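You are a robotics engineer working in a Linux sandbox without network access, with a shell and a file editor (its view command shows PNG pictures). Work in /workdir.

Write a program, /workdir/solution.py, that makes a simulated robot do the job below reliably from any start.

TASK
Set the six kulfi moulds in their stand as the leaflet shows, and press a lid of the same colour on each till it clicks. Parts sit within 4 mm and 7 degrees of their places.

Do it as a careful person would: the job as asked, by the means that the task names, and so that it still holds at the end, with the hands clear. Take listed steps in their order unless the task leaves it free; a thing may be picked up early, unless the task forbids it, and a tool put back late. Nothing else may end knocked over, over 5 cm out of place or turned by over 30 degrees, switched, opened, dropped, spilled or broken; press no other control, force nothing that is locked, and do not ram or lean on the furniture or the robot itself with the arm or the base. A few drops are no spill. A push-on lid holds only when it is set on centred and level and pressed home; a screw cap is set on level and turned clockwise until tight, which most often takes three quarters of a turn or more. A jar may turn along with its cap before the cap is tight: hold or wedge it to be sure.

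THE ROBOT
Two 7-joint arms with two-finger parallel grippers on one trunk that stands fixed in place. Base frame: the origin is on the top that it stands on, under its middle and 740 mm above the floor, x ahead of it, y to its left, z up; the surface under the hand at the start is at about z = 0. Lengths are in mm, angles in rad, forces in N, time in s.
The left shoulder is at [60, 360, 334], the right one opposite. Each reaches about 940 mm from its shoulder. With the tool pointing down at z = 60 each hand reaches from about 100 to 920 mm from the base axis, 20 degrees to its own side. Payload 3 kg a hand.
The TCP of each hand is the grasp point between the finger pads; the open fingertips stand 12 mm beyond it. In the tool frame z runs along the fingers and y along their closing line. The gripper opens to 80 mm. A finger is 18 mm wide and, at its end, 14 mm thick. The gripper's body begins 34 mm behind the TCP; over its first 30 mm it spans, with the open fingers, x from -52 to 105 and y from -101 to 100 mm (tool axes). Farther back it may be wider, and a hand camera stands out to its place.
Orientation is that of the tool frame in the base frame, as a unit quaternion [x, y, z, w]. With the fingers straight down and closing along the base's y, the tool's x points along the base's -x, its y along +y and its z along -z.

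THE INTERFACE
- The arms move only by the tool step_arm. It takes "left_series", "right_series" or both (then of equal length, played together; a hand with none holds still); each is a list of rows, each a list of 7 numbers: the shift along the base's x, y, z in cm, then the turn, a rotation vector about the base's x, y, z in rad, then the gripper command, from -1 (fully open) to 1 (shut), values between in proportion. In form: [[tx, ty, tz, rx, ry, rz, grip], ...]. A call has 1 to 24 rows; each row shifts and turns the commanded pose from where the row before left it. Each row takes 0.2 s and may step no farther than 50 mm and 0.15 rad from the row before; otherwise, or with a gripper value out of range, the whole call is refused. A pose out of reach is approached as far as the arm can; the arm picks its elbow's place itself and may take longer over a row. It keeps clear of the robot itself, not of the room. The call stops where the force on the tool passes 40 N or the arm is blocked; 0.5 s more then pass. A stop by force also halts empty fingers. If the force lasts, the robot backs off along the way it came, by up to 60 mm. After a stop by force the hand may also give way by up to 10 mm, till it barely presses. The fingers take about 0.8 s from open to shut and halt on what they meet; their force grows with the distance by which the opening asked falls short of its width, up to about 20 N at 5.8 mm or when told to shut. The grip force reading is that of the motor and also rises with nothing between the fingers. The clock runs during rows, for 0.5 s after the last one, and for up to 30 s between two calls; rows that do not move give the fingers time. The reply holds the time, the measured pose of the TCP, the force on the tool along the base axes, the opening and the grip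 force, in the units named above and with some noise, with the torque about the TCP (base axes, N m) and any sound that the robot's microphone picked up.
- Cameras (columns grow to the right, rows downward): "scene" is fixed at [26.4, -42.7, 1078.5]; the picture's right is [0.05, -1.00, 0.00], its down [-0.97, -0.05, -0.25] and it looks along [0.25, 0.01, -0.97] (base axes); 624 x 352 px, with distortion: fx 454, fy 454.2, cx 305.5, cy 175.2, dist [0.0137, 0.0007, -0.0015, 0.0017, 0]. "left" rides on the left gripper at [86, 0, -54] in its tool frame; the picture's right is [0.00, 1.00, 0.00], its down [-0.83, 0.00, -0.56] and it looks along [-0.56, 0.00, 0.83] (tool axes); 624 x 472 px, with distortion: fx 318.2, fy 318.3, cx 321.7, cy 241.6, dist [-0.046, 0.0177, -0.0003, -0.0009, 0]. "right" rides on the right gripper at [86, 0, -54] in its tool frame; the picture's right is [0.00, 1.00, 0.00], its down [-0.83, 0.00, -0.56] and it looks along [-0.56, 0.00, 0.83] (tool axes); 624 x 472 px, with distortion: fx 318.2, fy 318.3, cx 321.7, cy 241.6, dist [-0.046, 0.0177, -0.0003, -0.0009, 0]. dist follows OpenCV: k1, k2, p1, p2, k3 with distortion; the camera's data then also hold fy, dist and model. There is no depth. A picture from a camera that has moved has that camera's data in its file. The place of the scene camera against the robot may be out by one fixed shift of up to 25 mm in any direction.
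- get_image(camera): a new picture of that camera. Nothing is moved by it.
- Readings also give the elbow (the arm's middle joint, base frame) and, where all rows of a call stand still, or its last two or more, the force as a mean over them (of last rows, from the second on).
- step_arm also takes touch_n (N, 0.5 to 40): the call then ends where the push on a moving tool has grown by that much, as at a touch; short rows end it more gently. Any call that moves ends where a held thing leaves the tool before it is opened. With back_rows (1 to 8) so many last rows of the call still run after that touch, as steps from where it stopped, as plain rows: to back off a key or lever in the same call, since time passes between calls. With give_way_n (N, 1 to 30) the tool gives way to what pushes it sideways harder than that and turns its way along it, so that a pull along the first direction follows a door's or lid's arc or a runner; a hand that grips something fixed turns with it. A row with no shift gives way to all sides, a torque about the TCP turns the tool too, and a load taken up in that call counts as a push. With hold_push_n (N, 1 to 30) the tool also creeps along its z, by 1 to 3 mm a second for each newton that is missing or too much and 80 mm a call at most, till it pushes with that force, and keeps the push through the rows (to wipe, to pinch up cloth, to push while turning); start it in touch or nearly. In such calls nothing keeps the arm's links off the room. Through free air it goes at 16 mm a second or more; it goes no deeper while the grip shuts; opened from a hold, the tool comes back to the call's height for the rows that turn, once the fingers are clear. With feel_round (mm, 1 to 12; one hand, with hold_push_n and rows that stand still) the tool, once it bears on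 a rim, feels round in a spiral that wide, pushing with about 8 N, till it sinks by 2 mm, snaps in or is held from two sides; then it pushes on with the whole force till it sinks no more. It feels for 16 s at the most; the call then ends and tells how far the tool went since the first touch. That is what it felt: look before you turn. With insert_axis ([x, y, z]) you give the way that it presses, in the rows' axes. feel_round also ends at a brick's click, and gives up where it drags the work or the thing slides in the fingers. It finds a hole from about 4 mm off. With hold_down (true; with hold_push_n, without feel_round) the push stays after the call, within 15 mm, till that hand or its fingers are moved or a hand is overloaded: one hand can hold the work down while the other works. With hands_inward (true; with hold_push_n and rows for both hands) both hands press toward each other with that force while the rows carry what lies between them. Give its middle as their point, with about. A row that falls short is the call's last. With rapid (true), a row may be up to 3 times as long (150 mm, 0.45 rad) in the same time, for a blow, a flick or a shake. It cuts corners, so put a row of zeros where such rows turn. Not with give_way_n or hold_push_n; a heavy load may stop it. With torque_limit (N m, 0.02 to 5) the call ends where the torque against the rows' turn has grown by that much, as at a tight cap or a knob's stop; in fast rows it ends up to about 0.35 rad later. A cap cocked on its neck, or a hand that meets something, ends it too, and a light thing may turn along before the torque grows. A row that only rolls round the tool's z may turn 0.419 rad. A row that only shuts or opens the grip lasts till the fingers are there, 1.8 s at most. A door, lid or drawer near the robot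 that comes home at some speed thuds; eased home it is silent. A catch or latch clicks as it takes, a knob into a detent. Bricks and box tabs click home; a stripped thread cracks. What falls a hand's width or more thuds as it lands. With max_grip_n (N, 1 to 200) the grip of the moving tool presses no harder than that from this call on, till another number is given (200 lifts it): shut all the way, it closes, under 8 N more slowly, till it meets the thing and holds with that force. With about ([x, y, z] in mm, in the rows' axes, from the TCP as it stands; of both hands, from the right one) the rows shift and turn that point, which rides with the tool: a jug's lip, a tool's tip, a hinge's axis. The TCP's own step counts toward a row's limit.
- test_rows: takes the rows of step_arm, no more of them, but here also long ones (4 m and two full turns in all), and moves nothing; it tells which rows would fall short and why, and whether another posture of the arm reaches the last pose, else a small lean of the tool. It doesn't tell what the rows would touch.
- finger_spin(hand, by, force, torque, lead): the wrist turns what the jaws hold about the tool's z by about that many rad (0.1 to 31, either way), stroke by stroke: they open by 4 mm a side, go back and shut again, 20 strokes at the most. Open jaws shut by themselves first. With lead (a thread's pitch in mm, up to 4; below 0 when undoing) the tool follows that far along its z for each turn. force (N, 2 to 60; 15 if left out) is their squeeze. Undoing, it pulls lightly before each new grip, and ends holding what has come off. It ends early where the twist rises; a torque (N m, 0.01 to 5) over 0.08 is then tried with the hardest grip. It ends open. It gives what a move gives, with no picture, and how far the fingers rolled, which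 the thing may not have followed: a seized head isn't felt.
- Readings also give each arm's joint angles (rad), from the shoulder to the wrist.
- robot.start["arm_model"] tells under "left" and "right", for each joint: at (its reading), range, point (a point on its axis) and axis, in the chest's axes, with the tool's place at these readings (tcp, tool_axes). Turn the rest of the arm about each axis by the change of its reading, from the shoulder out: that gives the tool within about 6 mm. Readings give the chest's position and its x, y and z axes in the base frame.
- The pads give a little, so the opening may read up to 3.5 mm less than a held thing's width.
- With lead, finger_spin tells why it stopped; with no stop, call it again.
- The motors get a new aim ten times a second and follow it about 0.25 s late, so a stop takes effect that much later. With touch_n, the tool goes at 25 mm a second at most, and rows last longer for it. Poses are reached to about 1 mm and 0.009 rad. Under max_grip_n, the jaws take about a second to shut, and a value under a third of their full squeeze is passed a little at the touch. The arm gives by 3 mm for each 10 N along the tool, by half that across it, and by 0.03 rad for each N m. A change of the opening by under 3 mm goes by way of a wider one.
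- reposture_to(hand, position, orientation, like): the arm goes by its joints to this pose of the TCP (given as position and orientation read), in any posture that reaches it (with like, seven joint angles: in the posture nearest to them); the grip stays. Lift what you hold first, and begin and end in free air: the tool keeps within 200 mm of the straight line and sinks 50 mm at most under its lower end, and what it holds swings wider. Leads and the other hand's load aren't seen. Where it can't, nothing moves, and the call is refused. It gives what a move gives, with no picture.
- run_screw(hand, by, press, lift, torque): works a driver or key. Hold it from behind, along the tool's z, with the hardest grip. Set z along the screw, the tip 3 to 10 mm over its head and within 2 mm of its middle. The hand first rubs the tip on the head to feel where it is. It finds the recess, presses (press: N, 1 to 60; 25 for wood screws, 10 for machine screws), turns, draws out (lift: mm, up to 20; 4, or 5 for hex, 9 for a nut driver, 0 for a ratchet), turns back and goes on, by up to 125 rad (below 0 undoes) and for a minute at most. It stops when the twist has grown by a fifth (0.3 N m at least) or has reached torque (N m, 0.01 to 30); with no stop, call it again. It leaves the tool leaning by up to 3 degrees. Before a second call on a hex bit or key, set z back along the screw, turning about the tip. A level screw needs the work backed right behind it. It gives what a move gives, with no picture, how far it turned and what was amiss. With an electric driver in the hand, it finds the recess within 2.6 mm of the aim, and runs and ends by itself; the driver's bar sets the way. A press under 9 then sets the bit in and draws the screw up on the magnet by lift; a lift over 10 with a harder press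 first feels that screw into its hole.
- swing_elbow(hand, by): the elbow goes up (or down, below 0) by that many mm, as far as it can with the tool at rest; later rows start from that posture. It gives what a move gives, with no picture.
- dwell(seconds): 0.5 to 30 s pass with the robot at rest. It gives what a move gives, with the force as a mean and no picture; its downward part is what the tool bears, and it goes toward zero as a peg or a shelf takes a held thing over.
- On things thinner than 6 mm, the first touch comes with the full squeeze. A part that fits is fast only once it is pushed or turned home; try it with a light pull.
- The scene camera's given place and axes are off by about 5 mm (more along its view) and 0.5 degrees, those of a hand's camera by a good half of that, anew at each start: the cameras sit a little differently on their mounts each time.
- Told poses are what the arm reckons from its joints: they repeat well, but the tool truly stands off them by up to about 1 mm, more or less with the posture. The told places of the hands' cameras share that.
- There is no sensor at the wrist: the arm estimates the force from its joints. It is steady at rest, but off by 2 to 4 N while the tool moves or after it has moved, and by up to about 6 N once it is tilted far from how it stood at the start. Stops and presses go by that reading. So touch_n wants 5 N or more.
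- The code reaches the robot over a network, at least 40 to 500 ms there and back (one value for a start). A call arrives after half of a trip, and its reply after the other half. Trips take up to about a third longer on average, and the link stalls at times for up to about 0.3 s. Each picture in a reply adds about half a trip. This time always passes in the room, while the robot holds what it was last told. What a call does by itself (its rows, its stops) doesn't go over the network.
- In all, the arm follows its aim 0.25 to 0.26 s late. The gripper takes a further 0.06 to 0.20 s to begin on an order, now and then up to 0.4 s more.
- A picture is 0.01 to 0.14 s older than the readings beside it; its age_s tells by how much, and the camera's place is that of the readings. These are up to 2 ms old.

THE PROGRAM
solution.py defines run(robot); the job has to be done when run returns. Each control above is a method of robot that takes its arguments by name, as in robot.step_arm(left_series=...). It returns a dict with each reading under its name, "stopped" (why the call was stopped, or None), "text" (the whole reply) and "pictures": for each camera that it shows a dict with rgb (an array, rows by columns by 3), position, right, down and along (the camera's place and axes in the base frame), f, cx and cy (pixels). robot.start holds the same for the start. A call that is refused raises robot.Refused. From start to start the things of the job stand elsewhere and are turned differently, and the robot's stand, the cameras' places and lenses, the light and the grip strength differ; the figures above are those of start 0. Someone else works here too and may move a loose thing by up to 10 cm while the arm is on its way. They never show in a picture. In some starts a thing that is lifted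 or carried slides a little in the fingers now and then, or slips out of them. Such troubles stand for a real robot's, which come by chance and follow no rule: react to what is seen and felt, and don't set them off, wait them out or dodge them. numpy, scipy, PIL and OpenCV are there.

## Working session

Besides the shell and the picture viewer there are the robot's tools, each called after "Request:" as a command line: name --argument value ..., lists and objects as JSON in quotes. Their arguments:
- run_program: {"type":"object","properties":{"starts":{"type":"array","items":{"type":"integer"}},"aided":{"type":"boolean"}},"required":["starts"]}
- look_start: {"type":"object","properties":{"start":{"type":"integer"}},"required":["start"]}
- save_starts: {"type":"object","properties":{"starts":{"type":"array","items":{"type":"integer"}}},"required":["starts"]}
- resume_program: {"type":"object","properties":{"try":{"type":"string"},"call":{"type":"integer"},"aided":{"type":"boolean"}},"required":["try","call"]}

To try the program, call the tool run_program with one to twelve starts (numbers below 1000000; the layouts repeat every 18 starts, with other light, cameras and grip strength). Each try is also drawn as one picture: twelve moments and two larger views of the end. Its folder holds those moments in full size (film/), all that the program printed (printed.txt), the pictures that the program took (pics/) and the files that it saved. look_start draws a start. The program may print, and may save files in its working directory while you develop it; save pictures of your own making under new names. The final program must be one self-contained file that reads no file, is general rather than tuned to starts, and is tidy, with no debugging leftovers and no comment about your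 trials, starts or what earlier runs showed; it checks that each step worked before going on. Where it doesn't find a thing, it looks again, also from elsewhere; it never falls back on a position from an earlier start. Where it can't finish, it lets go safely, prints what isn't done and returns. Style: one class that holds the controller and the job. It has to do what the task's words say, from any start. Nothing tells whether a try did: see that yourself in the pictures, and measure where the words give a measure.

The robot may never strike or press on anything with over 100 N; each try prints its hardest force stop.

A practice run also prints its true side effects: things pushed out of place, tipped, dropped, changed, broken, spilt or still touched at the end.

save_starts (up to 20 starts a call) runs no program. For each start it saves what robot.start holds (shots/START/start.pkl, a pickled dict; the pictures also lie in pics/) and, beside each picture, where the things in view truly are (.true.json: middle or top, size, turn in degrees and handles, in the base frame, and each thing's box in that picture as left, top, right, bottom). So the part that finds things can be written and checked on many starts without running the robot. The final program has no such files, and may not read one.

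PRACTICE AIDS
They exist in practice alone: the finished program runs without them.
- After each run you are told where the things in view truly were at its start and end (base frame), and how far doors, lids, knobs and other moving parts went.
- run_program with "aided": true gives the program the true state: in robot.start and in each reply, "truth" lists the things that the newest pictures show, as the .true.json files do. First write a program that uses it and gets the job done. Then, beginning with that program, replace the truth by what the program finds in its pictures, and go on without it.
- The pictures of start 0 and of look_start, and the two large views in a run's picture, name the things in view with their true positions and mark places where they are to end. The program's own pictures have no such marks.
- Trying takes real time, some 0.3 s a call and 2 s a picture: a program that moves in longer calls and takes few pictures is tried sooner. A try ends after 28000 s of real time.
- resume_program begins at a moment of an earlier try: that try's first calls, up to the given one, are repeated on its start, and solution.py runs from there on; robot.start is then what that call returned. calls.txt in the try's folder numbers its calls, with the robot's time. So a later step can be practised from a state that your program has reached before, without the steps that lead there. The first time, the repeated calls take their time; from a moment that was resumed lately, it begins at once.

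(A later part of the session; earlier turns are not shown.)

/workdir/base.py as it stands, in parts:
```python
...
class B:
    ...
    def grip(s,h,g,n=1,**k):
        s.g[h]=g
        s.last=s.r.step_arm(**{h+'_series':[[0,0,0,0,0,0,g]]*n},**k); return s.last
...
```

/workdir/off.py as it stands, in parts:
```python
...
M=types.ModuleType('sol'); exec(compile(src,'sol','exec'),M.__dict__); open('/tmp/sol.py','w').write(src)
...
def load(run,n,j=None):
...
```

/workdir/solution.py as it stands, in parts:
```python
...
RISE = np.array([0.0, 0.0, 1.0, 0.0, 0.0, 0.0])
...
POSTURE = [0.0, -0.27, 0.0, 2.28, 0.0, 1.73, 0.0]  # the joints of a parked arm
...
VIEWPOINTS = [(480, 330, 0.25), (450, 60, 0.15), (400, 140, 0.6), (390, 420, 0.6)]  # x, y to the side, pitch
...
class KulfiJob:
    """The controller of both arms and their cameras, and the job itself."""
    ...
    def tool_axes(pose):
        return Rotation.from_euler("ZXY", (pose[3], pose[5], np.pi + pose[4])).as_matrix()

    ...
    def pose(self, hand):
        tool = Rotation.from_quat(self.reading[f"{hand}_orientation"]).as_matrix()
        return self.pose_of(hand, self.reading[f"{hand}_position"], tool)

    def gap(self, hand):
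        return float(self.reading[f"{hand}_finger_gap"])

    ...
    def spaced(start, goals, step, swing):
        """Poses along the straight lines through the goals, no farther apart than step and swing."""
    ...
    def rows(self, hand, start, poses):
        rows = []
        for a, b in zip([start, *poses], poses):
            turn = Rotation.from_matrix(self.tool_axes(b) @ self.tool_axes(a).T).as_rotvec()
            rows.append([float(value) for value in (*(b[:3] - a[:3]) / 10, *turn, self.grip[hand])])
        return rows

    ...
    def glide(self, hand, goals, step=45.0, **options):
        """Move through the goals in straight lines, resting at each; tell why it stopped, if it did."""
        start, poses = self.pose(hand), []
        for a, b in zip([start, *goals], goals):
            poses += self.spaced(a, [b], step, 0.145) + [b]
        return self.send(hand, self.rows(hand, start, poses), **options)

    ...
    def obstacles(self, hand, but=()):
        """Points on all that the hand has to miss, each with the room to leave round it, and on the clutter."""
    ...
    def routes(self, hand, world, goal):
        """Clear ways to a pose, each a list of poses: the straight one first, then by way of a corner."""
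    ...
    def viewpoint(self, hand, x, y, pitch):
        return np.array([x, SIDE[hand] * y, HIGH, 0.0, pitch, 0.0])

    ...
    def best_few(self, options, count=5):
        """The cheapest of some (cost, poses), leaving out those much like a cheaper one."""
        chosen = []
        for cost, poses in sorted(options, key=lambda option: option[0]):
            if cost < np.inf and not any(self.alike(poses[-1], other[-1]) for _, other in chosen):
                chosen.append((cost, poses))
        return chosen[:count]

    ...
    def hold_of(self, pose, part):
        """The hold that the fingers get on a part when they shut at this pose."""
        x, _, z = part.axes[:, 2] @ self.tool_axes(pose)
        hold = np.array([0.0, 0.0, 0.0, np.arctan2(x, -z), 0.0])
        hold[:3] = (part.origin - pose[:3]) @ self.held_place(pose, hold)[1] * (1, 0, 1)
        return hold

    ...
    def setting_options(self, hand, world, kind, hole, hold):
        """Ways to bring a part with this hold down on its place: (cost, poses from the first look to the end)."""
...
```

```bash
cd /workdir && grep -v fit_any_way runs/017_start54/log.txt | tail -n 62 | cut -c1-330; tail -n 12 runs/017_start54/calls.txt | cut -c1-300
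```

```text
[ 432.1] send right 7 {'touch_n': 9} [ 364.7  -433.6    17.1    -1.57   -0.45    0.  ] F [-1.9, 1.8, 1.7] gap 68.1  
[ 432.1] look 65 right
[ 432.1]     fetchsight lid pink [ 364.59 -433.93    8.84    0.      0.  ] [ 364.62 -433.93   17.09] sup 0.67 score 0.26 seen 1.00
[ 432.1]     fetchsight lid pink [ 364.59 -433.91    8.84    0.     -0.  ] [ 364.62 -433.91   17.09] sup 0.67 score 0.26 seen 1.00
[ 432.1]     sight lid pink [ 364.59 -433.99   17.09]  sup 0.67 score 0.29 seen 1.00
[ 433.9] send right 1 {} [ 364.4  -433.7    17.2    -1.57   -0.45   -0.01] F [-1.3, 2.0, 1.7] gap 50.6  
[ 435.7] send right 6 {} [ 364.4  -434.    120.2    -1.57   -0.45   -0.01] F [-2.8, 1.0, -0.3] gap 50.6  
[ 435.7] not in reach right [[406.35471845705956, 75.28504636039249, 125.61332874159703, -0.04807994945972571, -0.44638966264809476, 0.0], [341.73363720841877, 78.39442101151528, 155.61332874159703, -0.04807994945972571, -0.44638966264809476, 0.0], [341.73363720841877, 78.39442101151528, 90.61332874159703, -0.04807994945972571, 
[ 435.7] not in reach right [[364.4, -434.0, 125.61332874159703, -1.5737409307636772, -0.4463986846015837, -0.0065832456939753925], [406.35471845705956, 75.28504636039249, 125.61332874159703, -0.04807994945972571, -0.44638966264809476, 0.0], [341.73363720841877, 78.39442101151528, 155.61332874159703, -0.04807994945972571, -0.446
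[ 443.4] send right 38 {} [378.6  -64.   124.3    1.99  -0.45  -0.01] F [-0.5, 0.0, 1.2] gap 50.6  
[ 443.4] draw_back
[ 444.4] send left 1 {} [389.8  419.9  348.4   -0.01   0.6   -0.  ] F [0.2, -0.1, 0.7] gap 64.7  
[ 445.3] send right 4 {} [377.4  -63.9  131.3    1.99  -0.45  -0.01] F [-0.4, 1.6, 0.5] gap 50.6  
[ 445.3] draw_back
[ 446.3] send left 1 {} [389.8  419.9  348.4   -0.01   0.6   -0.  ] F [-0.3, -0.1, 0.7] gap 74.8  
[ 447.1] send right 3 {} [375.3  -63.9  141.     1.98  -0.45  -0.02] F [-0.7, 1.3, -0.2] gap 50.6  
[ 447.1] draw_back
[ 448.0] send left 1 {} [389.8  419.9  348.3   -0.01   0.6   -0.  ] F [-0.3, -0.1, 0.9] gap 79.8  
[ 448.8] send right 3 {} [374.3  -64.2  147.9    1.98  -0.45  -0.03] F [-0.3, 1.4, -1.3] gap 50.6  
[ 448.8] draw_back
[ 449.6] send left 1 {} [389.8  419.9  348.3   -0.01   0.6   -0.  ] F [0.0, -0.6, 1.3] gap 79.8  
[ 450.4] send right 3 {} [373.9  -63.9  153.6    1.97  -0.45  -0.04] F [0.8, 1.1, -1.7] gap 50.6  
[ 450.4] draw_back
[ 451.1] send left 1 {} [389.8  419.9  348.3   -0.01   0.6   -0.  ] F [0.0, -0.9, 1.3] gap 79.8  
[ 451.9] send right 2 {} [372.1  -64.   162.8    1.97  -0.46  -0.05] F [0.2, 0.7, -1.0] gap 50.6  
[ 451.9] draw_back
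[ 452.7] send left 1 {} [389.8  420.   348.3   -0.01   0.6   -0.  ] F [-0.3, -0.7, 0.6] gap 79.8  
[ 453.5] send right 2 {} [370.5  -63.8  167.3    1.96  -0.45  -0.06] F [0.3, -0.3, -1.6] gap 50.6  
[ 453.5] not in reach right [[390.0, -420.0, 350.0, 0.0, 0.6, 0.0]]
[ 453.5] not in reach right [[370.5, -63.8, 200.0, 1.9622025576073412, -0.45411361029866226, -0.05901352835009699], [390.0, -420.0, 350.0, 0.0, 0.6, 0.0]]
[ 453.5] not in reach right [[370.5, -63.8, 200.0, 1.9622025576073412, -0.45411361029866226, -0.05901352835009699], [410.0, -241.89999999999998, 275.0, 0.9811012788036706, 0.07294319485066891, -0.029506764175048494], [390.0, -420.0, 350.0, 0.0, 0.6, 0.0]]
[ 453.5] not in reach right [[370.5, -63.8, 200.0, 1.9622025576073412, -0.45411361029866226, -0.05901352835009699], [410.0, -348.76, 320.0, 0.3924405115214682, 0.3891772779402677, -0.011802705670019398], [390.0, -420.0, 350.0, 0.0, 0.6, 0.0]]
[ 454.7] send right 6 {} [369.8  -64.4  172.7    1.96  -0.46  -0.06] F [-0.2, 1.1, -1.2] gap 50.6  
[ 454.7] swing right False [369.8  -64.4  172.7    1.96  -0.46  -0.06] [-0.199, 0.417, 0.752, 2.166, -2.824, -0.576, 1.4] [251.0, -340.9, 599.0] 
[ 456.1] send right 23 {} [ 372.   -114.8   197.      1.68   -0.31   -0.06] F [-1.4, 0.0, 0.3] gap 50.6  
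[ 456.1] survey 6 [] [array([ 360.69, -274.08,   13.11,   -1.57]), array([359.82, 278.48,  13.2 ,  -1.57])] [array([ 0.08,  3.67,  1.34,  0.6 , -0.29, -0.02]), array([-5.19, -1.66,  4.16, -1.14,  3.89,  0.01])]
[ 456.1] draw_back
[ 456.9] send left 1 {} [389.8  419.9  348.3   -0.01   0.6   -0.  ] F [0.4, -1.8, 0.7] gap 79.8  
[ 456.9] put_down
[ 456.9] not in reach right [[360.10921336395967, -240.27303340989923, 124.61332874159703, 1.9513027039072615, -0.44638966264809476, 0.0], [360.10921336395967, -240.27303340989923, 74.61332874159703, 1.9513027039072615, -0.44638966264809476, 0.0], [360.10921336395967, -240.27303340989923, 24.61332874159703, 1.9513027039072615, -
[ 456.9] not in reach right [[360.10921336395967, -240.27303340989923, 196.9, 1.9513027039072615, -0.44638966264809476, 0.0], [360.10921336395967, -240.27303340989923, 124.61332874159703, 1.9513027039072615, -0.44638966264809476, 0.0], [360.10921336395967, -240.27303340989923, 74.61332874159703, 1.9513027039072615, -0.4463896626
[ 456.9] not in reach right [[410.0, -217.15417593384518, 196.9, 0.11840191896338492, -0.3795675520665073, -0.028633247010970253], [369.9623679829278, -319.7083518676904, 196.9, -1.4424730991091017, -0.44638966264809476, 0.0], [369.9623679829278, -319.7083518676904, 124.61332874159703, -1.4424730991091017, -0.44638966264809476, 
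[ 456.9] not in reach right [[410.0, -155.62167037353808, 196.9, 1.0549269298068769, -0.3394742857175548, -0.04581319521755241], [369.9623679829278, -319.7083518676904, 196.9, -1.4424730991091017, -0.44638966264809476, 0.0], [369.9623679829278, -319.7083518676904, 124.61332874159703, -1.4424730991091017, -0.44638966264809476, 0.
[ 456.9] not in reach right [[370.29375207303656, -320.0135838645213, 124.61332874159703, 3.095382956076155, -0.44638966264809476, 0.0], [370.29375207303656, -320.0135838645213, 74.61332874159703, 3.095382956076155, -0.44638966264809476, 0.0], [370.29375207303656, -320.0135838645213, 24.613328741597027, 3.095382956076155, -0.446
[ 456.9] not in reach right [[370.29375207303656, -320.0135838645213, 196.9, 3.095382956076155, -0.44638966264809476, 0.0], [370.29375207303656, -320.0135838645213, 124.61332874159703, 3.095382956076155, -0.44638966264809476, 0.0], [370.29375207303656, -320.0135838645213, 74.61332874159703, 3.095382956076155, -0.4463896626480947
[ 456.9] not in reach right [[360.2910605510345, -240.04193515732777, 124.61332874159703, 2.9985002551038593, -0.44638966264809476, 0.0], [360.2910605510345, -240.04193515732777, 74.61332874159703, 2.9985002551038593, -0.44638966264809476, 0.0], [360.2910605510345, -240.04193515732777, 24.61332874159703, 2.9985002551038593, -0.4
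[ 456.9] not in reach right [[360.2910605510345, -240.04193515732777, 196.9, 2.9985002551038593, -0.44638966264809476, 0.0], [360.2910605510345, -240.04193515732777, 124.61332874159703, 2.9985002551038593, -0.44638966264809476, 0.0], [360.2910605510345, -240.04193515732777, 74.61332874159703, 2.9985002551038593, -0.4463896626480
[ 456.9] not in reach right [[539.7071612478853, -400.0268377914244, 126.47841463292303, 0.09139169331099171, -0.19638966264809476, 0.0], [539.7071612478853, -400.0268377914244, 76.47841463292303, 0.09139169331099171, -0.19638966264809476, 0.0], [539.7071612478853, -400.0268377914244, 26.478414632923027, 0.09139169331099171, -0.
[ 456.9] not in reach right [[539.7071612478853, -400.0268377914244, 196.9, 0.09139169331099171, -0.19638966264809476, 0.0], [539.7071612478853, -400.0268377914244, 126.47841463292303, 0.09139169331099171, -0.19638966264809476, 0.0], [539.7071612478853, -400.0268377914244, 76.47841463292303, 0.09139169331099171, -0.1963896626480
[ 456.9] not in reach right [[370.21629560339835, -320.19922603680027, 124.61332874159703, 2.397251255278423, -0.44638966264809476, 0.0], [370.21629560339835, -320.19922603680027, 74.61332874159703, 2.397251255278423, -0.44638966264809476, 0.0], [370.21629560339835, -320.19922603680027, 24.61332874159703, 2.397251255278423, -0.4
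[ 456.9] not in reach right [[370.21629560339835, -320.19922603680027, 196.9, 2.397251255278423, -0.44638966264809476, 0.0], [370.21629560339835, -320.19922603680027, 124.61332874159703, 2.397251255278423, -0.44638966264809476, 0.0], [370.21629560339835, -320.19922603680027, 74.61332874159703, 2.397251255278423, -0.4463896626480
[ 456.9] not in reach right [[539.8303384147877, -399.7598130971684, 120.61332874159703, -0.955805857885606, -0.44638966264809476, 0.0], [539.8303384147877, -399.7598130971684, 70.61332874159703, -0.955805857885606, -0.44638966264809476, 0.0], [539.8303384147877, -399.7598130971684, 20.61332874159703, -0.955805857885606, -0.4463
[ 456.9] not in reach right [[539.8303384147877, -399.7598130971684, 196.9, -0.955805857885606, -0.44638966264809476, 0.0], [539.8303384147877, -399.7598130971684, 120.61332874159703, -0.955805857885606, -0.44638966264809476, 0.0], [539.8303384147877, -399.7598130971684, 70.61332874159703, -0.955805857885606, -0.4463896626480947
[ 456.9] not in reach right [[360.2591647834893, -240.13895472927365, 130.47841463292303, 2.6494344047049934, -0.19638966264809476, 0.0], [360.2591647834893, -240.13895472927365, 80.47841463292302, 2.6494344047049934, -0.19638966264809476, 0.0], [360.2591647834893, -240.13895472927365, 30.478414632923023, 2.6494344047049934, -0.
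[ 456.9] not in reach right [[360.2591647834893, -240.13895472927365, 196.9, 2.6494344047049934, -0.19638966264809476, 0.0], [360.2591647834893, -240.13895472927365, 130.47841463292303, 2.6494344047049934, -0.19638966264809476, 0.0], [360.2591647834893, -240.13895472927365, 80.47841463292302, 2.6494344047049934, -0.1963896626480
[ 456.9] not in reach right [[390.0, -420.0, 350.0, 0.0, 0.6, 0.0]]
[ 456.9] not in reach right [[372.1, -114.6, 200.0, 1.6792769370358718, -0.3127454414849198, -0.057266494021940506], [390.0, -420.0, 350.0, 0.0, 0.6, 0.0]]
[ 456.9] not in reach right [[372.1, -114.6, 200.0, 1.6792769370358718, -0.3127454414849198, -0.057266494021940506], [410.0, -267.29999999999995, 275.0, 0.8396384685179359, 0.1436272792575401, -0.028633247010970253], [390.0, -420.0, 350.0, 0.0, 0.6, 0.0]]
[ 456.9] not in reach right [[372.1, -114.6, 200.0, 1.6792769370358718, -0.3127454414849198, -0.057266494021940506], [410.0, -358.91999999999996, 320.0, 0.33585538740717436, 0.41745091170301607, -0.011453298804388098], [390.0, -420.0, 350.0, 0.0, 0.6, 0.0]]
[ 461.4] send right 5 {} [ 372.   -115.    199.9     1.68   -0.31   -0.07] F [-1.7, 0.6, 1.3] gap 50.6  
[ 461.4] swing right False [ 372.   -115.    199.9     1.68   -0.31   -0.07] [-0.234, 0.169, 0.735, 2.283, -2.857, -0.572, 1.71] [183.1, -332.0, 635.1] 
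[ 462.3] send right 20 {} [ 372.3  -122.4   202.5     1.63   -0.3    -0.07] F [-0.5, 2.1, 0.1] gap 50.6  
292 459.8 s test_rows
293 459.9 s test_rows
294 460.0 s test_rows
295 460.1 s test_rows
296 460.2 s test_rows
297 460.3 s test_rows
298 460.4 s test_rows
299 460.5 s test_rows
300 460.6 s test_rows
301 460.7 s test_rows
302 461.4 s step_arm
303 462.3 s step_arm
```

```bash
cd /workdir && grep -v fit_any_way runs/017_start53/log.txt | grep -B14 -A0 -m2 "draw_back" | tail -n 16 | cut -c1-230;  grep "survey" runs/017_start53/log.txt | cut -c1-200
```

```text
--
[ 412.2] send right 5 {} [344.5  -28.1  105.8    2.44   0.35   0.  ] F [0.5, 2.1, 0.5] gap 49.8  
[ 412.2] look 62 right
[ 412.2]     hold [ 0.24 -0.05  0.72  0.35 -0.  ] True
[ 413.6] send right 2 {} [344.6  -28.3  103.8    2.44   0.34  -0.01] F [0.3, 0.2, 0.1] gap 49.8  
[ 414.7] send right 2 {} [344.5  -28.2  103.8    2.44   0.34  -0.01] F [0.7, 0.5, 0.1] gap 49.8  
[ 415.7] send right 2 {} [344.6  -27.2  103.9    2.44   0.35  -0.  ] F [0.8, 0.6, 0.6] gap 49.8  
[ 416.8] send right 2 {} [344.6  -27.3  103.9    2.44   0.35  -0.  ] F [0.6, 0.9, 0.8] gap 49.8  
[ 417.8] send right 2 {} [344.4  -28.6  103.6    2.44   0.35  -0.  ] F [0.9, 1.4, 0.9] gap 49.8  
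[ 419.0] send right 2 {} [344.5  -27.7  103.6    2.43   0.34  -0.01] F [1.3, 1.3, 0.2] gap 49.8  
[ 421.7] send right 11 {'touch_n': 14} [344.7  -28.2   89.9    2.43   0.34  -0.01] F [1.2, -1.1, 2.4] gap 49.8 snap stopped in row 10 (right hand): the force on the tool changed by as much as was asked; the commanded pose now lies
[ 422.8] send right 1 {} [344.7  -28.3   89.8    2.43   0.34  -0.01] F [1.8, 0.2, 0.2] gap 60.9  
[ 424.2] send right 4 {} [344.1  -27.4  154.5    2.43   0.34  -0.01] F [2.6, -2.7, 1.7] gap 60.9  
[ 424.2] look 63 right
[ 424.2]     sight_seated lid green [346.19 -29.93  96.24]  sup 0.60 score 0.60 seen 1.00
[ 424.2] draw_back
[  58.8] survey 147 [('mould', 'yellow', [317, 305, 82]), ('mould', 'pink', [390, 310, 82]), ('mould', 'green', [493, 229, 78]), ('mould', 'yellow', [388, 189, 82]), ('mould', 'green', [515, 315, 78])
[ 454.8] survey 99 [('lid', 'pink', [331, -420, 20])] [array([ 359.88, -324.97,   13.32,   -1.56]), array([360.94, 223.86,  13.17,  -1.58])] [array([ 2.87,  0.91, -0.93,  0.68, -0.49,  0.01]), array([
[ 536.9] survey 60 [] [array([ 359.76, -323.72,   13.5 ,   -1.57]), array([358.97, 224.56,  13.42,  -1.57])] [array([ 2.87,  0.91, -0.93,  0.68, -0.49,  0.01]), array([-0.06, -1.21, -3.37,  1.19,  1.3
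[ 582.7] survey 57 [] [array([ 359.75, -323.75,   13.57,   -1.57]), array([360.19, 225.58,  13.09,  -1.58])] [array([ 2.87,  0.91, -0.93,  0.68, -0.49,  0.01]), array([-0.06, -1.21, -3.37,  1.19,  1.3
[ 625.5] survey 46 [] [array([ 360.99, -322.68,   12.87,   -1.57]), array([360.59, 223.75,  13.25,  -1.58])] [array([ 2.87,  0.91, -0.93,  0.68, -0.49,  0.01]), array([-0.06, -1.21, -3.37,  1.19,  1.3
[ 666.7] survey 37 [] [array([ 361.38, -324.42,   12.74,   -1.56]), array([360.4 , 224.04,  13.44,  -1.58])] [array([ 2.87,  0.91, -0.93,  0.68, -0.49,  0.01]), array([-0.06, -1.21, -3.37,  1.19,  1.3
[ 705.8] survey 37 [] [array([ 359.84, -323.84,   13.25,   -1.57]), array([360.99, 223.81,  13.03,  -1.58])] [array([ 2.87,  0.91, -0.93,  0.68, -0.49,  0.01]), array([-0.06, -1.21, -3.37,  1.19,  1.3
```

```bash
cd /workdir && awk '$2>=430 && $2<=457' runs/017_start54/calls.txt | cut -c1-120 | head -30; python - <<'EOF'
import pickle,numpy as np
s=pickle.load(open('shots/0/start.pkl','rb'))
for h in('left','right'):
    m=s['arm_model'][h]; print(h,type(m))
    print(m if not isinstance(m,dict) else {k:v for k,v in m.items()})
EOF
grep "not in reach" runs/017_start54/log.txt | grep "435.7" | cut -c1-700
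```

```text
254 432.1 s step_arm
255 432.1 s get_image
256 433.9 s step_arm
257 435.7 s step_arm
258 436.0 s test_rows
259 436.2 s test_rows
260 436.3 s test_rows
261 441.8 s step_arm
262 443.4 s step_arm
263 444.4 s step_arm
264 445.3 s step_arm
265 446.3 s step_arm
266 447.1 s step_arm
267 448.0 s step_arm
268 448.8 s step_arm
269 449.6 s step_arm
270 450.4 s step_arm
271 451.1 s step_arm
272 451.9 s step_arm
273 452.7 s step_arm
274 453.5 s step_arm
275 453.6 s test_rows
276 453.7 s test_rows
277 453.8 s test_rows
278 453.9 s test_rows
279 454.7 s step_arm
280 456.1 s step_arm
281 456.9 s step_arm
left <class 'dict'>
{'at': [0.07627, 0.11641, 0.05079, 2.12895, -0.00698, 0.89535, 0.13352], 'range': [[-2.86234, 2.86234], [-1.72788, 1.72788], [-2.86234, 2.86234], [0.10472, 3.03687], [-2.86234, 2.86234], [-0.57596, 3.12414], [-3.64774, 2.07694]], 'point': [[60.0, 360.0, 0.0], [60.0, 360.0, 0.0], [96.6, 357.2, 313.9], [177.9, 346.8, 304.3], [526.4, 301.3, 129.0], [526.4, 301.3, 129.0], [613.7, 289.8, 22.1]], 'axis': [[0.0, 0.0, -1.0], [0.0762, 0.9971, 0.0], [-0.1158, 0.0089, -0.9932], [0.1264, 0.992, -0.0059], [-0.7744, 0.1024, 0.6243], [0.1307, 0.9914, -0.0005], [-0.0012, 0.0006, 1.0]], 'slides': [False, False, False, False, False, False, False], 'tcp': [613.9, 289.7, -77.9], 'tool_axes': [[-1.0, -0.0025, -0.0012], [-0.0025, 1.0, -0.0006], [0.0012, -0.0006, -1.0]]}
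right <class 'dict'>
{'at': [0.10263, -0.05323, 0.10804, 2.14344, 0.00803, 1.04947, 0.20333], 'range': [[-2.86234, 2.86234], [-1.72788, 1.72788], [-2.86234, 2.86234], [0.10472, 3.03687], [-2.86234, 2.86234], [-0.57596, 3.12414], [-3.64774, 2.07694]], 'point': [[60.0, -360.0, 0.0], [60.0, -360.0, 0.0], [43.3, -361.7, 315.6], [123.8, -344.5, 320.0], [490.0, -267.0, 200.9], [490.0, -267.0, 200.9], [576.3, -248.8, 94.0]], 'axis': [[0.0, 0.0, 1.0], [-0.1024, 0.9947, 0.0], [-0.053, -0.0055, 0.9986], [-0.2089, 0.9779, -0.0057], [0.8494, 0.1785, -0.4966], [-0.205, 0.9788, 0.0013], [0.0013, 0.0016, -1.0]], 'slides': [False, False, False, False, False, False, False], 'tcp': [576.4, -248.6, -6.0], 'tool_axes': [[-1.0, -0.003, -0.0013], [-0.003, 1.0, 0.0016], [0.0013, 0.0016, -1.0]]}
[ 435.7] not in reach right [[406.35471845705956, 75.28504636039249, 125.61332874159703, -0.04807994945972571, -0.44638966264809476, 0.0], [341.73363720841877, 78.39442101151528, 155.61332874159703, -0.04807994945972571, -0.44638966264809476, 0.0], [341.73363720841877, 78.39442101151528, 90.61332874159703, -0.04807994945972571, -0.44638966264809476, 0.0]]
[ 435.7] not in reach right [[364.4, -434.0, 125.61332874159703, -1.5737409307636772, -0.4463986846015837, -0.0065832456939753925], [406.35471845705956, 75.28504636039249, 125.61332874159703, -0.04807994945972571, -0.44638966264809476, 0.0], [341.73363720841877, 78.39442101151528, 155.61332874159703, -0.04807994945972571, -0.44638966264809476, 0.0], [341.73363720841877, 78.39442101151528, 90.61332874159703, -0.04807994945972571, -0.44638966264809476, 0.0]]
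```

```bash
cd /workdir && cat src/*.py > solution.py && cat >> solution.py <<'EOF'
np.set_printoptions(precision=2, suppress=True, linewidth=200)
def run(robot):
    j = KulfiJob.__new__(KulfiJob); j.robot = robot; j.reading = robot.start; j.grip = {'left': -1., 'right': 1.}; j.heard = []
    h = 'right'
    def show(): print('   now', j.pose(h), j.reading[h + '_joint angles'], j.reading[h + '_elbow'], j.gap(h), j.reading['time_s'])
    show()
    home = j.viewpoint(h, *VIEWPOINTS[-1]); p = j.pose(h)
    print(robot.test_rows(right_series=j.rows(h, p, [p + 200 * RISE]))['text'])
    for name, goal, like in [('home', home, POSTURE), ('home nolike', home, None), ('above', np.r_[p[:2], 350, 0, .6, 0], POSTURE), ('above nolike', np.r_[p[:2], 350, 0, .6, 0], None),
                       ('above same', np.r_[p[:2], 350, p[3:]], POSTURE), ('above same', np.r_[p[:2], 300, p[3], 0, 0], None), ('home', home, POSTURE)]:
        try:
            kw = dict(like=like) if like else {}
            r = robot.reposture_to(hand=h, position=goal[:3].tolist(), orientation=Rotation.from_matrix(j.tool_axes(goal)).as_quat().tolist(), **kw)
            j.reading = r; print(name, 'ok', r['text'][:300]); show()
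        except robot.Refused as e: print(name, 'refused', e)
EOF
```

```text
(no output)
```

Request:
resume_program --try "017_start54" --call 262

```text
start 54: the program ran to its end; ended at 444 s after 8 calls; force stops 0; side effects: kulfi lid is still touched; picture: runs/018_start54/film.png
truly, at the start (base frame, mm): kulfi stand middle [319.0, 1.0, 23.0], turned 47.0 degrees; yellow kulfi mould middle [319.0, 275.0, 43.0], turned 90.0 degrees; green kulfi mould middle [342.0, 342.0, 43.0], turned 140.0 degrees; pink kulfi mould middle [319.0, 196.0, 43.0], turned 90.0 degrees; pink kulfi mould middle [401.0, 275.0, 43.0], turned 90.0 degrees; green kulfi mould middle [221.0, 291.0, 39.0], turned 15.0 degrees; yellow kulfi mould middle [502.0, 395.0, 39.0], turned 105.0 degrees; yellow mould lid middle [571.0, -349.0, 8.0], turned -152.0 degrees; green mould lid middle [534.0, -271.0, 8.0], turned -93.0 degrees; pink mould lid middle [241.0, -303.0, 8.0], turned -11.0 degrees; pink mould lid middle [364.0, -434.0, 8.0], turned 90.0 degrees; green mould lid middle [365.0, -253.0, 12.0], turned -84.0 degrees; yellow mould lid middle [211.0, -183.0, 8.0], turned -158.0 degrees; kulfi leaflet middle [615.0, -3.0, 133.0], turned -102.0 degrees; small black tray middle [360.0, 275.0, 7.0], turned -90.0 degrees; stone mortar middle [700.0, -440.0, 45.0], turned -90.0 degrees
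truly, at the end (base frame, mm): kulfi stand middle [319.0, 1.0, 23.0], turned 47.0 degrees; yellow kulfi mould middle [394.0, 28.0, 46.0], turned -115.0 degrees; green kulfi mould middle [293.0, 27.0, 46.0], turned 174.0 degrees; pink kulfi mould middle [296.0, -76.0, 46.0], turned 108.0 degrees; pink kulfi mould middle [342.0, 78.0, 46.0], turned 15.0 degrees; green kulfi mould middle [346.0, -22.0, 46.0], turned 85.0 degrees; yellow kulfi mould middle [243.0, -26.0, 46.0], turned 101.0 degrees; yellow mould lid middle [243.0, -26.0, 82.0], turned -141.0 degrees; green mould lid middle [293.0, 27.0, 82.0], turned -174.0 degrees; pink mould lid middle [296.0, -76.0, 82.0], turned 89.0 degrees; pink mould lid middle [378.0, -63.0, 115.0], turned -66.0 degrees; green mould lid middle [346.0, -22.0, 82.0], turned -15.0 degrees; yellow mould lid middle [394.0, 28.0, 82.0], turned 161.0 degrees; kulfi leaflet middle [615.0, -3.0, 133.0], turned -102.0 degrees; small grey tray middle [360.0, -275.0, 7.0], turned -90.0 degrees; small black tray middle [360.0, 275.0, 7.0], turned -90.0 degrees
   now [378.6  -64.   124.5    1.99  -0.45  -0.01] [-0.045, 0.553, 0.592, 2.084, -2.859, -0.574, 1.382] [286.1, -324.1, 567.2] 50.6 443.4
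right hand would fall short: row 1 (row 1: joint 5, 6 at its end (1 is at the shoulder); short by 191.0 mm and 0.017 rad; another posture of the arm reaches the last pose)
home refused it found no way there; nothing moved
home nolike refused it found no way there; nothing moved
above refused it found no way there; nothing moved
above nolike refused it found no way there; nothing moved
above same refused it found no way there; nothing moved
above same refused it found no way there; nothing moved
home refused it found no way there; nothing moved
```

```bash
cd /workdir && cat src/*.py > solution.py && cat >> solution.py <<'EOF'
np.set_printoptions(precision=2, suppress=True, linewidth=200)
def run(robot):
    j = KulfiJob.__new__(KulfiJob); j.robot = robot; j.reading = robot.start; j.grip = {'left': -1., 'right': 1.}; j.heard = []
    h = 'right'
    def show(): print('   now', j.pose(h), j.reading[h + '_joint angles'], j.reading[h + '_elbow'])
    show()
    start = j.pose(h)
    for yaw in (1.7, 2.0, 2.3, 2.6):
        goal = np.array([342 + 64.7 * np.cos(yaw), 78 + 64.7 * np.sin(yaw), 125.6, yaw, -0.446, 0])
        for step, sw in ((120, .6), (60, .3), (45, .2)):
            poses = j.spaced(start, [goal], step, sw)
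            if len(poses) <= 24: print(yaw, len(poses), robot.test_rows(right_series=j.rows(h, start, poses))['text'][:170])
EOF
grep -c . runs/017_start54/calls.txt; python - <<'EOF'
import off,numpy as np
j,v=off.load('017_start54',65)
part=j.parts[0]; print([(p.kind,p.origin) for p in j.parts])
j.held=off.M.Record(kind='lid',colour='pink',hand='right',misses=0,hold=j.hold_of(j.pose('right'),part)); j.parts=[]; j.failures=[]
j.reading['right_position']=[364.4,-434,120.2]; j.reading['right_finger_gap']=50.6; j.grip['right']=1
world=j.obstacles('right',but=[j.seated[5,'mould']])
for c,p in j.best_few(j.setting_options('right',world,'lid',5,j.held.hold),8):
    print(round(c,2),p[0]); 
    for w in list(__import__('itertools').islice(j.routes('right',j.obstacles('right'),p[0]),1)): print('    ',np.array(w).round(2).tolist())
EOF
```

```text
303
[('lid', array([ 363.84, -434.04,   16.5 ]))]
0.85 [406.29  75.29 126.1   -0.05  -0.45   0.  ]
     [[406.29, 75.29, 126.1, -0.05, -0.45, 0.0]]
0.87 [278.21  70.27 126.1    3.27  -0.45   0.  ]
     [[364.4, -434.0, 126.1, -1.57, -0.45, 0.0], [470.0, -333.15, 126.1, -0.6, -0.45, 0.0], [278.21, 70.27, 126.1, 3.27, -0.45, 0.0]]
1.74 [317.14  19.05 126.1    4.32  -0.45   0.  ]
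     [[364.4, -434.0, 126.1, -1.57, -0.45, 0.0], [470.0, -343.39, 126.1, -0.39, -0.45, 0.0], [317.14, 19.05, 126.1, 4.32, -0.45, 0.0]]
```

Request:
resume_program --try "017_start54" --call 257

```text
start 54: the program ran to its end; ended at 437 s after 12 calls; force stops 0; side effects: kulfi lid is still touched; picture: runs/019_start54/film.png
truly, at the start (base frame, mm): kulfi stand middle [319.0, 1.0, 23.0], turned 47.0 degrees; yellow kulfi mould middle [319.0, 275.0, 43.0], turned 90.0 degrees; green kulfi mould middle [342.0, 342.0, 43.0], turned 140.0 degrees; pink kulfi mould middle [319.0, 196.0, 43.0], turned 90.0 degrees; pink kulfi mould middle [401.0, 275.0, 43.0], turned 90.0 degrees; green kulfi mould middle [221.0, 291.0, 39.0], turned 15.0 degrees; yellow kulfi mould middle [502.0, 395.0, 39.0], turned 105.0 degrees; yellow mould lid middle [571.0, -349.0, 8.0], turned -152.0 degrees; green mould lid middle [534.0, -271.0, 8.0], turned -93.0 degrees; pink mould lid middle [241.0, -303.0, 8.0], turned -11.0 degrees; pink mould lid middle [364.0, -434.0, 8.0], turned 90.0 degrees; green mould lid middle [365.0, -253.0, 12.0], turned -84.0 degrees; yellow mould lid middle [211.0, -183.0, 8.0], turned -158.0 degrees; kulfi leaflet middle [615.0, -3.0, 133.0], turned -102.0 degrees; small black tray middle [360.0, 275.0, 7.0], turned -90.0 degrees; stone mortar middle [700.0, -440.0, 45.0], turned -90.0 degrees
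truly, at the end (base frame, mm): kulfi stand middle [319.0, 1.0, 23.0], turned 47.0 degrees; yellow kulfi mould middle [394.0, 28.0, 46.0], turned -115.0 degrees; pink kulfi mould middle [342.0, 78.0, 46.0], turned 15.0 degrees; green kulfi mould middle [346.0, -22.0, 46.0], turned 85.0 degrees; yellow kulfi mould middle [243.0, -26.0, 46.0], turned 101.0 degrees; yellow mould lid middle [243.0, -26.0, 82.0], turned -141.0 degrees; green mould lid middle [293.0, 27.0, 82.0], turned -174.0 degrees; pink mould lid middle [296.0, -76.0, 82.0], turned 89.0 degrees; pink mould lid middle [364.0, -434.0, 111.0], turned 90.0 degrees; green mould lid middle [346.0, -22.0, 82.0], turned -15.0 degrees; yellow mould lid middle [394.0, 28.0, 82.0], turned 161.0 degrees; teal t-shirt middle [369.0, -568.0, 32.0], its own corners (two of the hem, then the upper outer ends) [[365.0, -489.0, 1.0], [373.0, -561.0, 1.0], [271.0, -617.0, 1.0], [446.0, -513.0, 1.0]], the middle of its top edge [347.0, -652.0, 5.0], 20% lying open; small grey tray middle [360.0, -275.0, 7.0], turned -90.0 degrees; stone mortar middle [700.0, -440.0, 45.0], turned -90.0 degrees; pickle crock middle [690.0, -590.0, 61.0], turned -90.0 degrees; red checked cloth middle [302.0, 570.0, 24.0], its own corners [[383.0, 573.0, 1.0], [331.0, 473.0, 1.0], [215.0, 457.0, 18.0], [347.0, 616.0, 1.0]], 21% lying open
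   now [ 364.5  -434.1   120.2    -1.57   -0.45   -0.01] [0.607, 0.314, -0.414, 2.515, 2.498, -0.534, -0.775] [218.1, -291.1, 611.2]
1.7 6 every row is in reach
1.7 11 every row is in reach
1.7 17 every row is in reach
2.0 6 every row is in reach
2.0 12 every row is in reach
2.0 18 every row is in reach
2.3 7 every row is in reach
2.3 13 every row is in reach
2.3 20 every row is in reach
2.6 7 every row is in reach
2.6 14 every row is in reach
2.6 21 every row is in reach
```

```bash
cd /workdir && cat src/*.py > solution.py && cat >> solution.py <<'EOF'
np.set_printoptions(precision=2, suppress=True, linewidth=200)
def run(robot):
    j = KulfiJob.__new__(KulfiJob); j.robot = robot; j.reading = robot.start; j.grip = {'left': -1., 'right': 1.}; j.heard = []
    h = 'right'
    def show(): print('   now', j.pose(h), j.reading[h + '_joint angles'], j.reading[h + '_elbow'], j.reading['time_s'], j.reading['stopped'] or '')
    show()
    start = j.pose(h)
    home = j.viewpoint(h, *VIEWPOINTS[-1])
    back = j.spaced(start, [np.array([470.0, -333.15, 126.1, -0.6, -0.45, 0.0])], 60, .4)
    for p in back:
        j.glide(h, [p]); show()
        try:
            j.reading = robot.reposture_to(hand=h, position=home[:3].tolist(), orientation=Rotation.from_matrix(j.tool_axes(home)).as_quat().tolist(), like=POSTURE)
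            print('ok'); show(); break
        except robot.Refused as e: print('refused', e)
EOF
```

```text
(no output)
```

Request:
resume_program --try "017_start54" --call 262

```text
start 54: the program ran to its end; ended at 454 s after 14 calls; force stops 0; side effects: kulfi lid is still touched; picture: runs/020_start54/film.png
truly, at the start (base frame, mm): kulfi stand middle [319.0, 1.0, 23.0], turned 47.0 degrees; yellow kulfi mould middle [319.0, 275.0, 43.0], turned 90.0 degrees; green kulfi mould middle [342.0, 342.0, 43.0], turned 140.0 degrees; pink kulfi mould middle [319.0, 196.0, 43.0], turned 90.0 degrees; pink kulfi mould middle [401.0, 275.0, 43.0], turned 90.0 degrees; green kulfi mould middle [221.0, 291.0, 39.0], turned 15.0 degrees; yellow kulfi mould middle [502.0, 395.0, 39.0], turned 105.0 degrees; yellow mould lid middle [571.0, -349.0, 8.0], turned -152.0 degrees; green mould lid middle [534.0, -271.0, 8.0], turned -93.0 degrees; pink mould lid middle [241.0, -303.0, 8.0], turned -11.0 degrees; pink mould lid middle [364.0, -434.0, 8.0], turned 90.0 degrees; green mould lid middle [365.0, -253.0, 12.0], turned -84.0 degrees; yellow mould lid middle [211.0, -183.0, 8.0], turned -158.0 degrees; kulfi leaflet middle [615.0, -3.0, 133.0], turned -102.0 degrees; small black tray middle [360.0, 275.0, 7.0], turned -90.0 degrees; stone mortar middle [700.0, -440.0, 45.0], turned -90.0 degrees
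truly, at the end (base frame, mm): kulfi stand middle [319.0, 1.0, 23.0], turned 47.0 degrees; yellow kulfi mould middle [394.0, 28.0, 46.0], turned -115.0 degrees; green kulfi mould middle [293.0, 27.0, 46.0], turned 174.0 degrees; pink kulfi mould middle [342.0, 78.0, 46.0], turned 15.0 degrees; green kulfi mould middle [346.0, -22.0, 46.0], turned 85.0 degrees; yellow mould lid middle [243.0, -26.0, 82.0], turned -141.0 degrees; green mould lid middle [293.0, 27.0, 82.0], turned -174.0 degrees; pink mould lid middle [296.0, -76.0, 82.0], turned 89.0 degrees; pink mould lid middle [470.0, -334.0, 117.0], turned 145.0 degrees; green mould lid middle [346.0, -22.0, 82.0], turned -15.0 degrees; yellow mould lid middle [394.0, 28.0, 82.0], turned 161.0 degrees; small grey tray middle [360.0, -275.0, 7.0], turned -90.0 degrees; stone mortar middle [700.0, -440.0, 45.0], turned -90.0 degrees; teal t-shirt middle [369.0, -568.0, 32.0], its own corners (two of the hem, then the upper outer ends) [[365.0, -489.0, 1.0], [373.0, -561.0, 1.0], [271.0, -617.0, 1.0], [446.0, -513.0, 1.0]], the middle of its top edge [347.0, -652.0, 5.0], 20% lying open; lid middle [690.0, -590.0, 126.0], turned -90.0 degrees; pickle crock middle [690.0, -590.0, 61.0], turned -90.0 degrees
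   now [378.6  -64.   124.5    1.99  -0.45  -0.01] [-0.045, 0.553, 0.592, 2.084, -2.859, -0.574, 1.382] [286.1, -324.1, 567.2] 443.4 
   now [ 391.9  -101.9   124.7     1.61   -0.44   -0.  ] [-0.148, 0.421, 0.529, 2.264, -2.597, -0.431, 1.365] [257.9, -346.9, 593.0] 444.8 
refused it found no way there; nothing moved
   now [ 404.4  -141.5   124.7     1.25   -0.45   -0.01] [-0.403, 0.337, 0.637, 2.436, -2.363, -0.279, 1.333] [233.2, -379.8, 610.2] 446.2 
refused it found no way there; nothing moved
   now [ 417.7  -179.    125.7     0.88   -0.45   -0.  ] [-0.766, 0.295, 0.899, 2.566, -2.203, -0.112, 1.414] [206.0, -411.0, 622.2] 447.7 
refused it found no way there; nothing moved
   now [ 430.9  -217.9   125.2     0.51   -0.45    0.  ] [-1.023, 0.258, 1.098, 2.63, -2.169, 0.023, 1.667] [184.3, -422.1, 630.1] 449.1 
refused it found no way there; nothing moved
   now [ 444.4  -256.4   125.8     0.14   -0.45   -0.01] [-1.203, 0.185, 1.236, 2.683, -2.0, 0.127, 1.826] [163.2, -411.0, 639.9] 450.6 
refused it found no way there; nothing moved
   now [ 456.7  -294.4   125.7    -0.23   -0.45    0.  ] [-1.223, 0.099, 1.223, 2.705, -1.784, 0.187, 1.953] [153.0, -388.9, 646.1] 452.0 
refused it found no way there; nothing moved
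   now [ 469.5  -333.5   125.8    -0.6    -0.45    0.  ] [-1.216, 0.063, 1.194, 2.709, -1.511, 0.295, 2.018] [148.8, -381.0, 646.9] 453.4 
refused it found no way there; nothing moved
```

```bash
cd /workdir && python - <<'EOF'
import glob,pickle,numpy as np,collections
np.set_printoptions(precision=2,suppress=True,linewidth=200)
n=0;fl=collections.defaultdict(list)
for f in sorted(glob.glob('runs/01[67]_*/view*.pkl')):
    d=pickle.load(open(f,'rb')); h=d['hand']; q=np.array(d['reading'][h+'_joint angles']); n+=1
    if abs(q[4])>1.5: fl[f.split('/')[1]].append((f[-7:-4],q[4],q[5],q[2]))
print(n)
for k,v in fl.items(): print(k,' '.join('%s(%.1f %.1f %.1f)'%x for x in v))
EOF
```

```text
1869
016_start30 090(1.9 1.2 -0.5) 096(-1.7 0.4 0.5) 097(-1.9 0.5 0.4) 098(-1.7 0.4 0.4)
016_start35 062(2.0 -0.0 0.6)
016_start40 064(2.2 -0.6 0.0) 065(2.2 -0.6 0.0) 066(2.6 -0.6 -0.6) 067(2.9 -0.5 -0.4) 068(2.7 -0.2 -0.2) 069(2.4 -0.5 0.9) 070(2.4 -0.4 0.8) 071(2.5 -0.5 1.1)
016_start43 060(1.9 0.2 0.4) 076(-1.8 -0.6 2.6) 077(-1.6 -0.6 2.6) 078(-1.9 -0.6 2.6)
017_start44 054(-1.5 1.0 0.6)
017_start45 078(-1.5 0.4 0.7)
017_start48 074(1.5 0.5 2.4)
017_start51 053(1.6 0.4 2.4)
017_start53 042(2.0 -0.0 0.6)
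017_start54 061(2.9 -0.5 -0.6) 062(2.6 -0.5 -0.4) 063(2.7 -0.6 -0.5) 064(2.8 -0.5 -0.8) 065(2.5 -0.3 -0.4)
017_start55 037(1.7 0.6 1.4) 038(1.7 0.6 1.5)
```

```bash
cd /workdir && cat src/*.py > solution.py && cat >> solution.py <<'EOF'
np.set_printoptions(precision=2, suppress=True, linewidth=200)
def run(robot):
    j = KulfiJob.__new__(KulfiJob); j.robot = robot; j.reading = robot.start; j.grip = {'left': -1., 'right': 1.}; j.heard = []
    h = 'right'
    def show(): print('   now', j.pose(h), j.reading[h + '_joint angles'], j.reading[h + '_elbow'], j.reading['time_s'], j.reading['stopped'] or '')
    show()
    start = j.pose(h)
    home = j.viewpoint(h, *VIEWPOINTS[-1])
    p1 = np.array([391.9, -101.9, 124.7, 1.61, -0.44, 0])
    for p in [p1] + [p1 + z * RISE for z in (40, 80, 120, 160, 220)]:
        j.glide(h, [p]); show()
        try:
            j.reading = robot.reposture_to(hand=h, position=home[:3].tolist(), orientation=Rotation.from_matrix(j.tool_axes(home)).as_quat().tolist(), like=POSTURE)
            print('ok'); show(); break
        except robot.Refused as e: print('refused', e)
EOF
grep -h "swing" runs/01[4-7]_*/log.txt | awk '{print $3,$4,$5}' | grep -o "True\|False" | sort | uniq -c; grep -h -B1 "swing" runs/01[67]_*/log.txt | cut -c1-170 | head -60
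```

```text
      2 False
    118 True
[ 231.4] send left 26 {} [399.1 140.1 350.8   0.    0.6   0. ] F [0.6, 1.6, -1.1] gap 54.7  
[ 234.4] swing left True [389.9 419.8 350.   -0.    0.6  -0. ] [-0.058, -0.267, -0.066, 2.281, -0.086, 1.726, -0.108] [56.0, 364.9, 661.3] 
--
[ 329.9] send right 9 {} [ 399.9  -140.1   349.9     0.      0.6    -0.01] F [2.0, -3.7, 0.0] gap 68.4  
[ 332.9] swing right True [ 390.2 -419.6  350.4    0.     0.6   -0. ] [-0.061, -0.269, -0.063, 2.281, -0.086, 1.726, -0.103] [55.0, -364.9, 661.0] 
--
[ 536.3] send left 1 {} [390.  420.6 350.    0.    0.6  -0. ] F [-0.1, 1.0, -0.8] gap 67.7  
[ 540.1] swing right True [399.9    0.1  319.8    4.71   1.57   0.79] [1.021, -0.152, -0.532, 2.648, 1.948, 1.234, -0.248] [107.0, -363.1, 657.2] 
--
[ 540.1]     hold [-0.18  0.11 -9.48  0.01 -0.  ] True
[ 543.2] swing left True [399.9  153.9  320.     1.57   1.57   0.79] [0.567, -0.293, -0.559, 2.782, 1.504, 1.428, 1.4] [63.0, 409.9, 657.1] 
--
[ 553.7] send right 8 {} [ 400.2  -130.1   319.8    -1.58    1.57    0.79] F [-4.2, 2.1, -0.5] gap 67.9  
[ 556.7] swing right True [ 389.6  -419.9   349.6    -0.      0.6     0.01] [-0.051, -0.265, -0.075, 2.281, -0.084, 1.728, -0.105] [55.9, -365.8, 661.0] 
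[ 560.7] swing left True [389.9 419.8 350.2   0.    0.6   0. ] [-0.051, -0.265, -0.073, 2.279, -0.087, 1.728, -0.101] [56.0, 366.0, 661.0] 
--
[ 266.0] send left 11 {} [400.4 139.8 349.5   0.    0.6   0. ] F [-0.6, -0.3, -0.6] gap 54.7  
[ 268.8] swing left True [390.1 420.4 350.2  -0.    0.6   0. ] [-0.065, -0.269, -0.063, 2.283, -0.086, 1.723, -0.105] [54.9, 365.0, 660.9] 
--
[ 258.9] send left 22 {} [400.1 139.8 349.2   0.    0.6  -0. ] F [0.5, -0.2, 0.7] gap 54.7  
[ 261.4] swing left True [389.8  419.9  350.2    0.     0.59   0.  ] [-0.063, -0.272, -0.065, 2.285, -0.084, 1.721, -0.103] [54.0, 365.1, 661.0] 
--
[  69.2] send right 24 {} [ 400.   -140.5   350.6    -0.      0.61    0.01] F [-3.1, 0.1, 1.9] gap 80.1  
[  71.5] swing right True [ 389.6 -419.8  350.1    0.     0.6   -0. ] [-0.059, -0.269, -0.066, 2.283, -0.086, 1.724, -0.105] [55.1, -365.0, 660.8] 
--
[ 456.2] send right 9 {} [ 400.5  -140.2   349.9     0.      0.59    0.01] F [-3.3, 1.3, 2.6] gap 71.4  
[ 460.1] swing right True [ 390.2 -419.9  350.1    0.     0.6   -0. ] [-0.059, -0.271, -0.066, 2.285, -0.086, 1.721, -0.105] [54.0, -365.1, 660.9] 
--
[ 224.1] send left 9 {} [399.8  140.   349.6   -0.     0.6    0.01] F [-0.4, 0.1, 1.5] gap 73.3  
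[ 227.3] swing left True [390.  419.8 350.1   0.    0.6   0. ] [-0.065, -0.271, -0.063, 2.283, -0.084, 1.723, -0.103] [55.0, 365.0, 661.0] 
--
[ 628.3] send right 18 {} [ 399.1 -138.7  351.2   -0.     0.6    0. ] F [0.6, 0.7, -1.5] gap 71.1  
[ 631.5] swing right True [ 389.8 -420.3  349.7   -0.     0.6    0. ] [-0.065, -0.269, -0.065, 2.283, -0.084, 1.723, -0.105] [54.9, -365.1, 661.0] 
--
[ 210.3] send left 17 {} [400.2 140.1 349.3  -0.    0.6  -0. ] F [-3.7, 0.7, -1.9] gap 74.3  
[ 214.6] swing left True [389.5 420.  349.5  -0.    0.6  -0. ] [-0.059, -0.269, -0.068, 2.283, -0.084, 1.724, -0.108] [55.1, 365.0, 661.0] 
--
[ 477.3] send right 6 {} [ 356.   -102.5   205.4     0.89   -0.22   -0.01] F [-0.8, -0.7, -1.3] gap 60.9  
[ 482.5] swing right True [ 389.7 -420.1  350.4   -0.     0.6   -0. ] [-0.082, -0.269, -0.047, 2.283, -0.082, 1.724, -0.106] [55.1, -362.9, 661.1] 
--
[ 257.7] send left 21 {} [400.1 140.4 349.4   0.    0.6  -0. ] F [0.1, -0.7, -0.6] gap 55.5  
[ 260.6] swing left True [389.7 419.9 349.8  -0.    0.6  -0. ] [-0.07, -0.272, -0.056, 2.286, -0.084, 1.721, -0.108] [53.8, 364.1, 661.0] 
--
[ 293.6] send right 13 {} [ 399.7 -140.4  350.1    0.     0.6    0. ] F [-0.9, 1.5, -0.3] gap 61.5  
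[ 298.1] swing right True [ 389.9 -419.9  349.6    0.     0.6    0. ] [-0.061, -0.267, -0.065, 2.281, -0.086, 1.726, -0.106] [56.1, -364.9, 661.1] 
--
[  83.2] send left 23 {} [399.6  139.7  350.5    0.     0.6   -0.01] F [0.0, 0.3, 0.7] gap 79.9  
[  87.1] swing left True [389.6 420.  349.8  -0.    0.6  -0. ] [-0.07, -0.269, -0.056, 2.283, -0.084, 1.726, -0.11] [55.2, 364.0, 661.1] 
--
[ 254.4] send left 16 {} [400.7 140.8 349.8   0.    0.6  -0. ] F [-0.4, 1.8, 1.1] gap 59.7  
[ 257.0] swing left True [390.4 419.9 349.9  -0.    0.6  -0. ] [-0.054, -0.267, -0.072, 2.281, -0.086, 1.724, -0.105] [56.0, 365.9, 661.2] 
--
[ 162.8] send right 26 {} [ 401.7 -138.3  351.2   -0.     0.6   -0. ] F [0.1, 1.9, 0.2] gap 53.8  
[ 166.9] swing right True [ 390.2 -420.   350.    -0.     0.6   -0. ] [-0.068, -0.269, -0.058, 2.283, -0.084, 1.723, -0.103] [54.9, -364.1, 661.0] 
--
[ 511.7] send right 5 {} [331.6  -31.3  206.3    1.57  -0.46  -0.01] F [1.6, 1.0, -0.4] gap 71.0  
[ 517.3] swing right True [ 390.4 -420.3  350.1    0.     0.6    0. ] [-0.079, -0.265, -0.049, 2.279, -0.084, 1.724, -0.11] [56.0, -364.1, 661.0] 
--
[ 287.0] send left 16 {} [399.2 140.3 350.9  -0.    0.6  -0. ] F [2.3, 2.3, 0.3] gap 60.2  
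[ 291.1] swing left True [389.8 419.9 349.8   0.    0.6   0. ] [-0.056, -0.271, -0.07, 2.283, -0.086, 1.723, -0.103] [55.1, 365.1, 660.9] 
```

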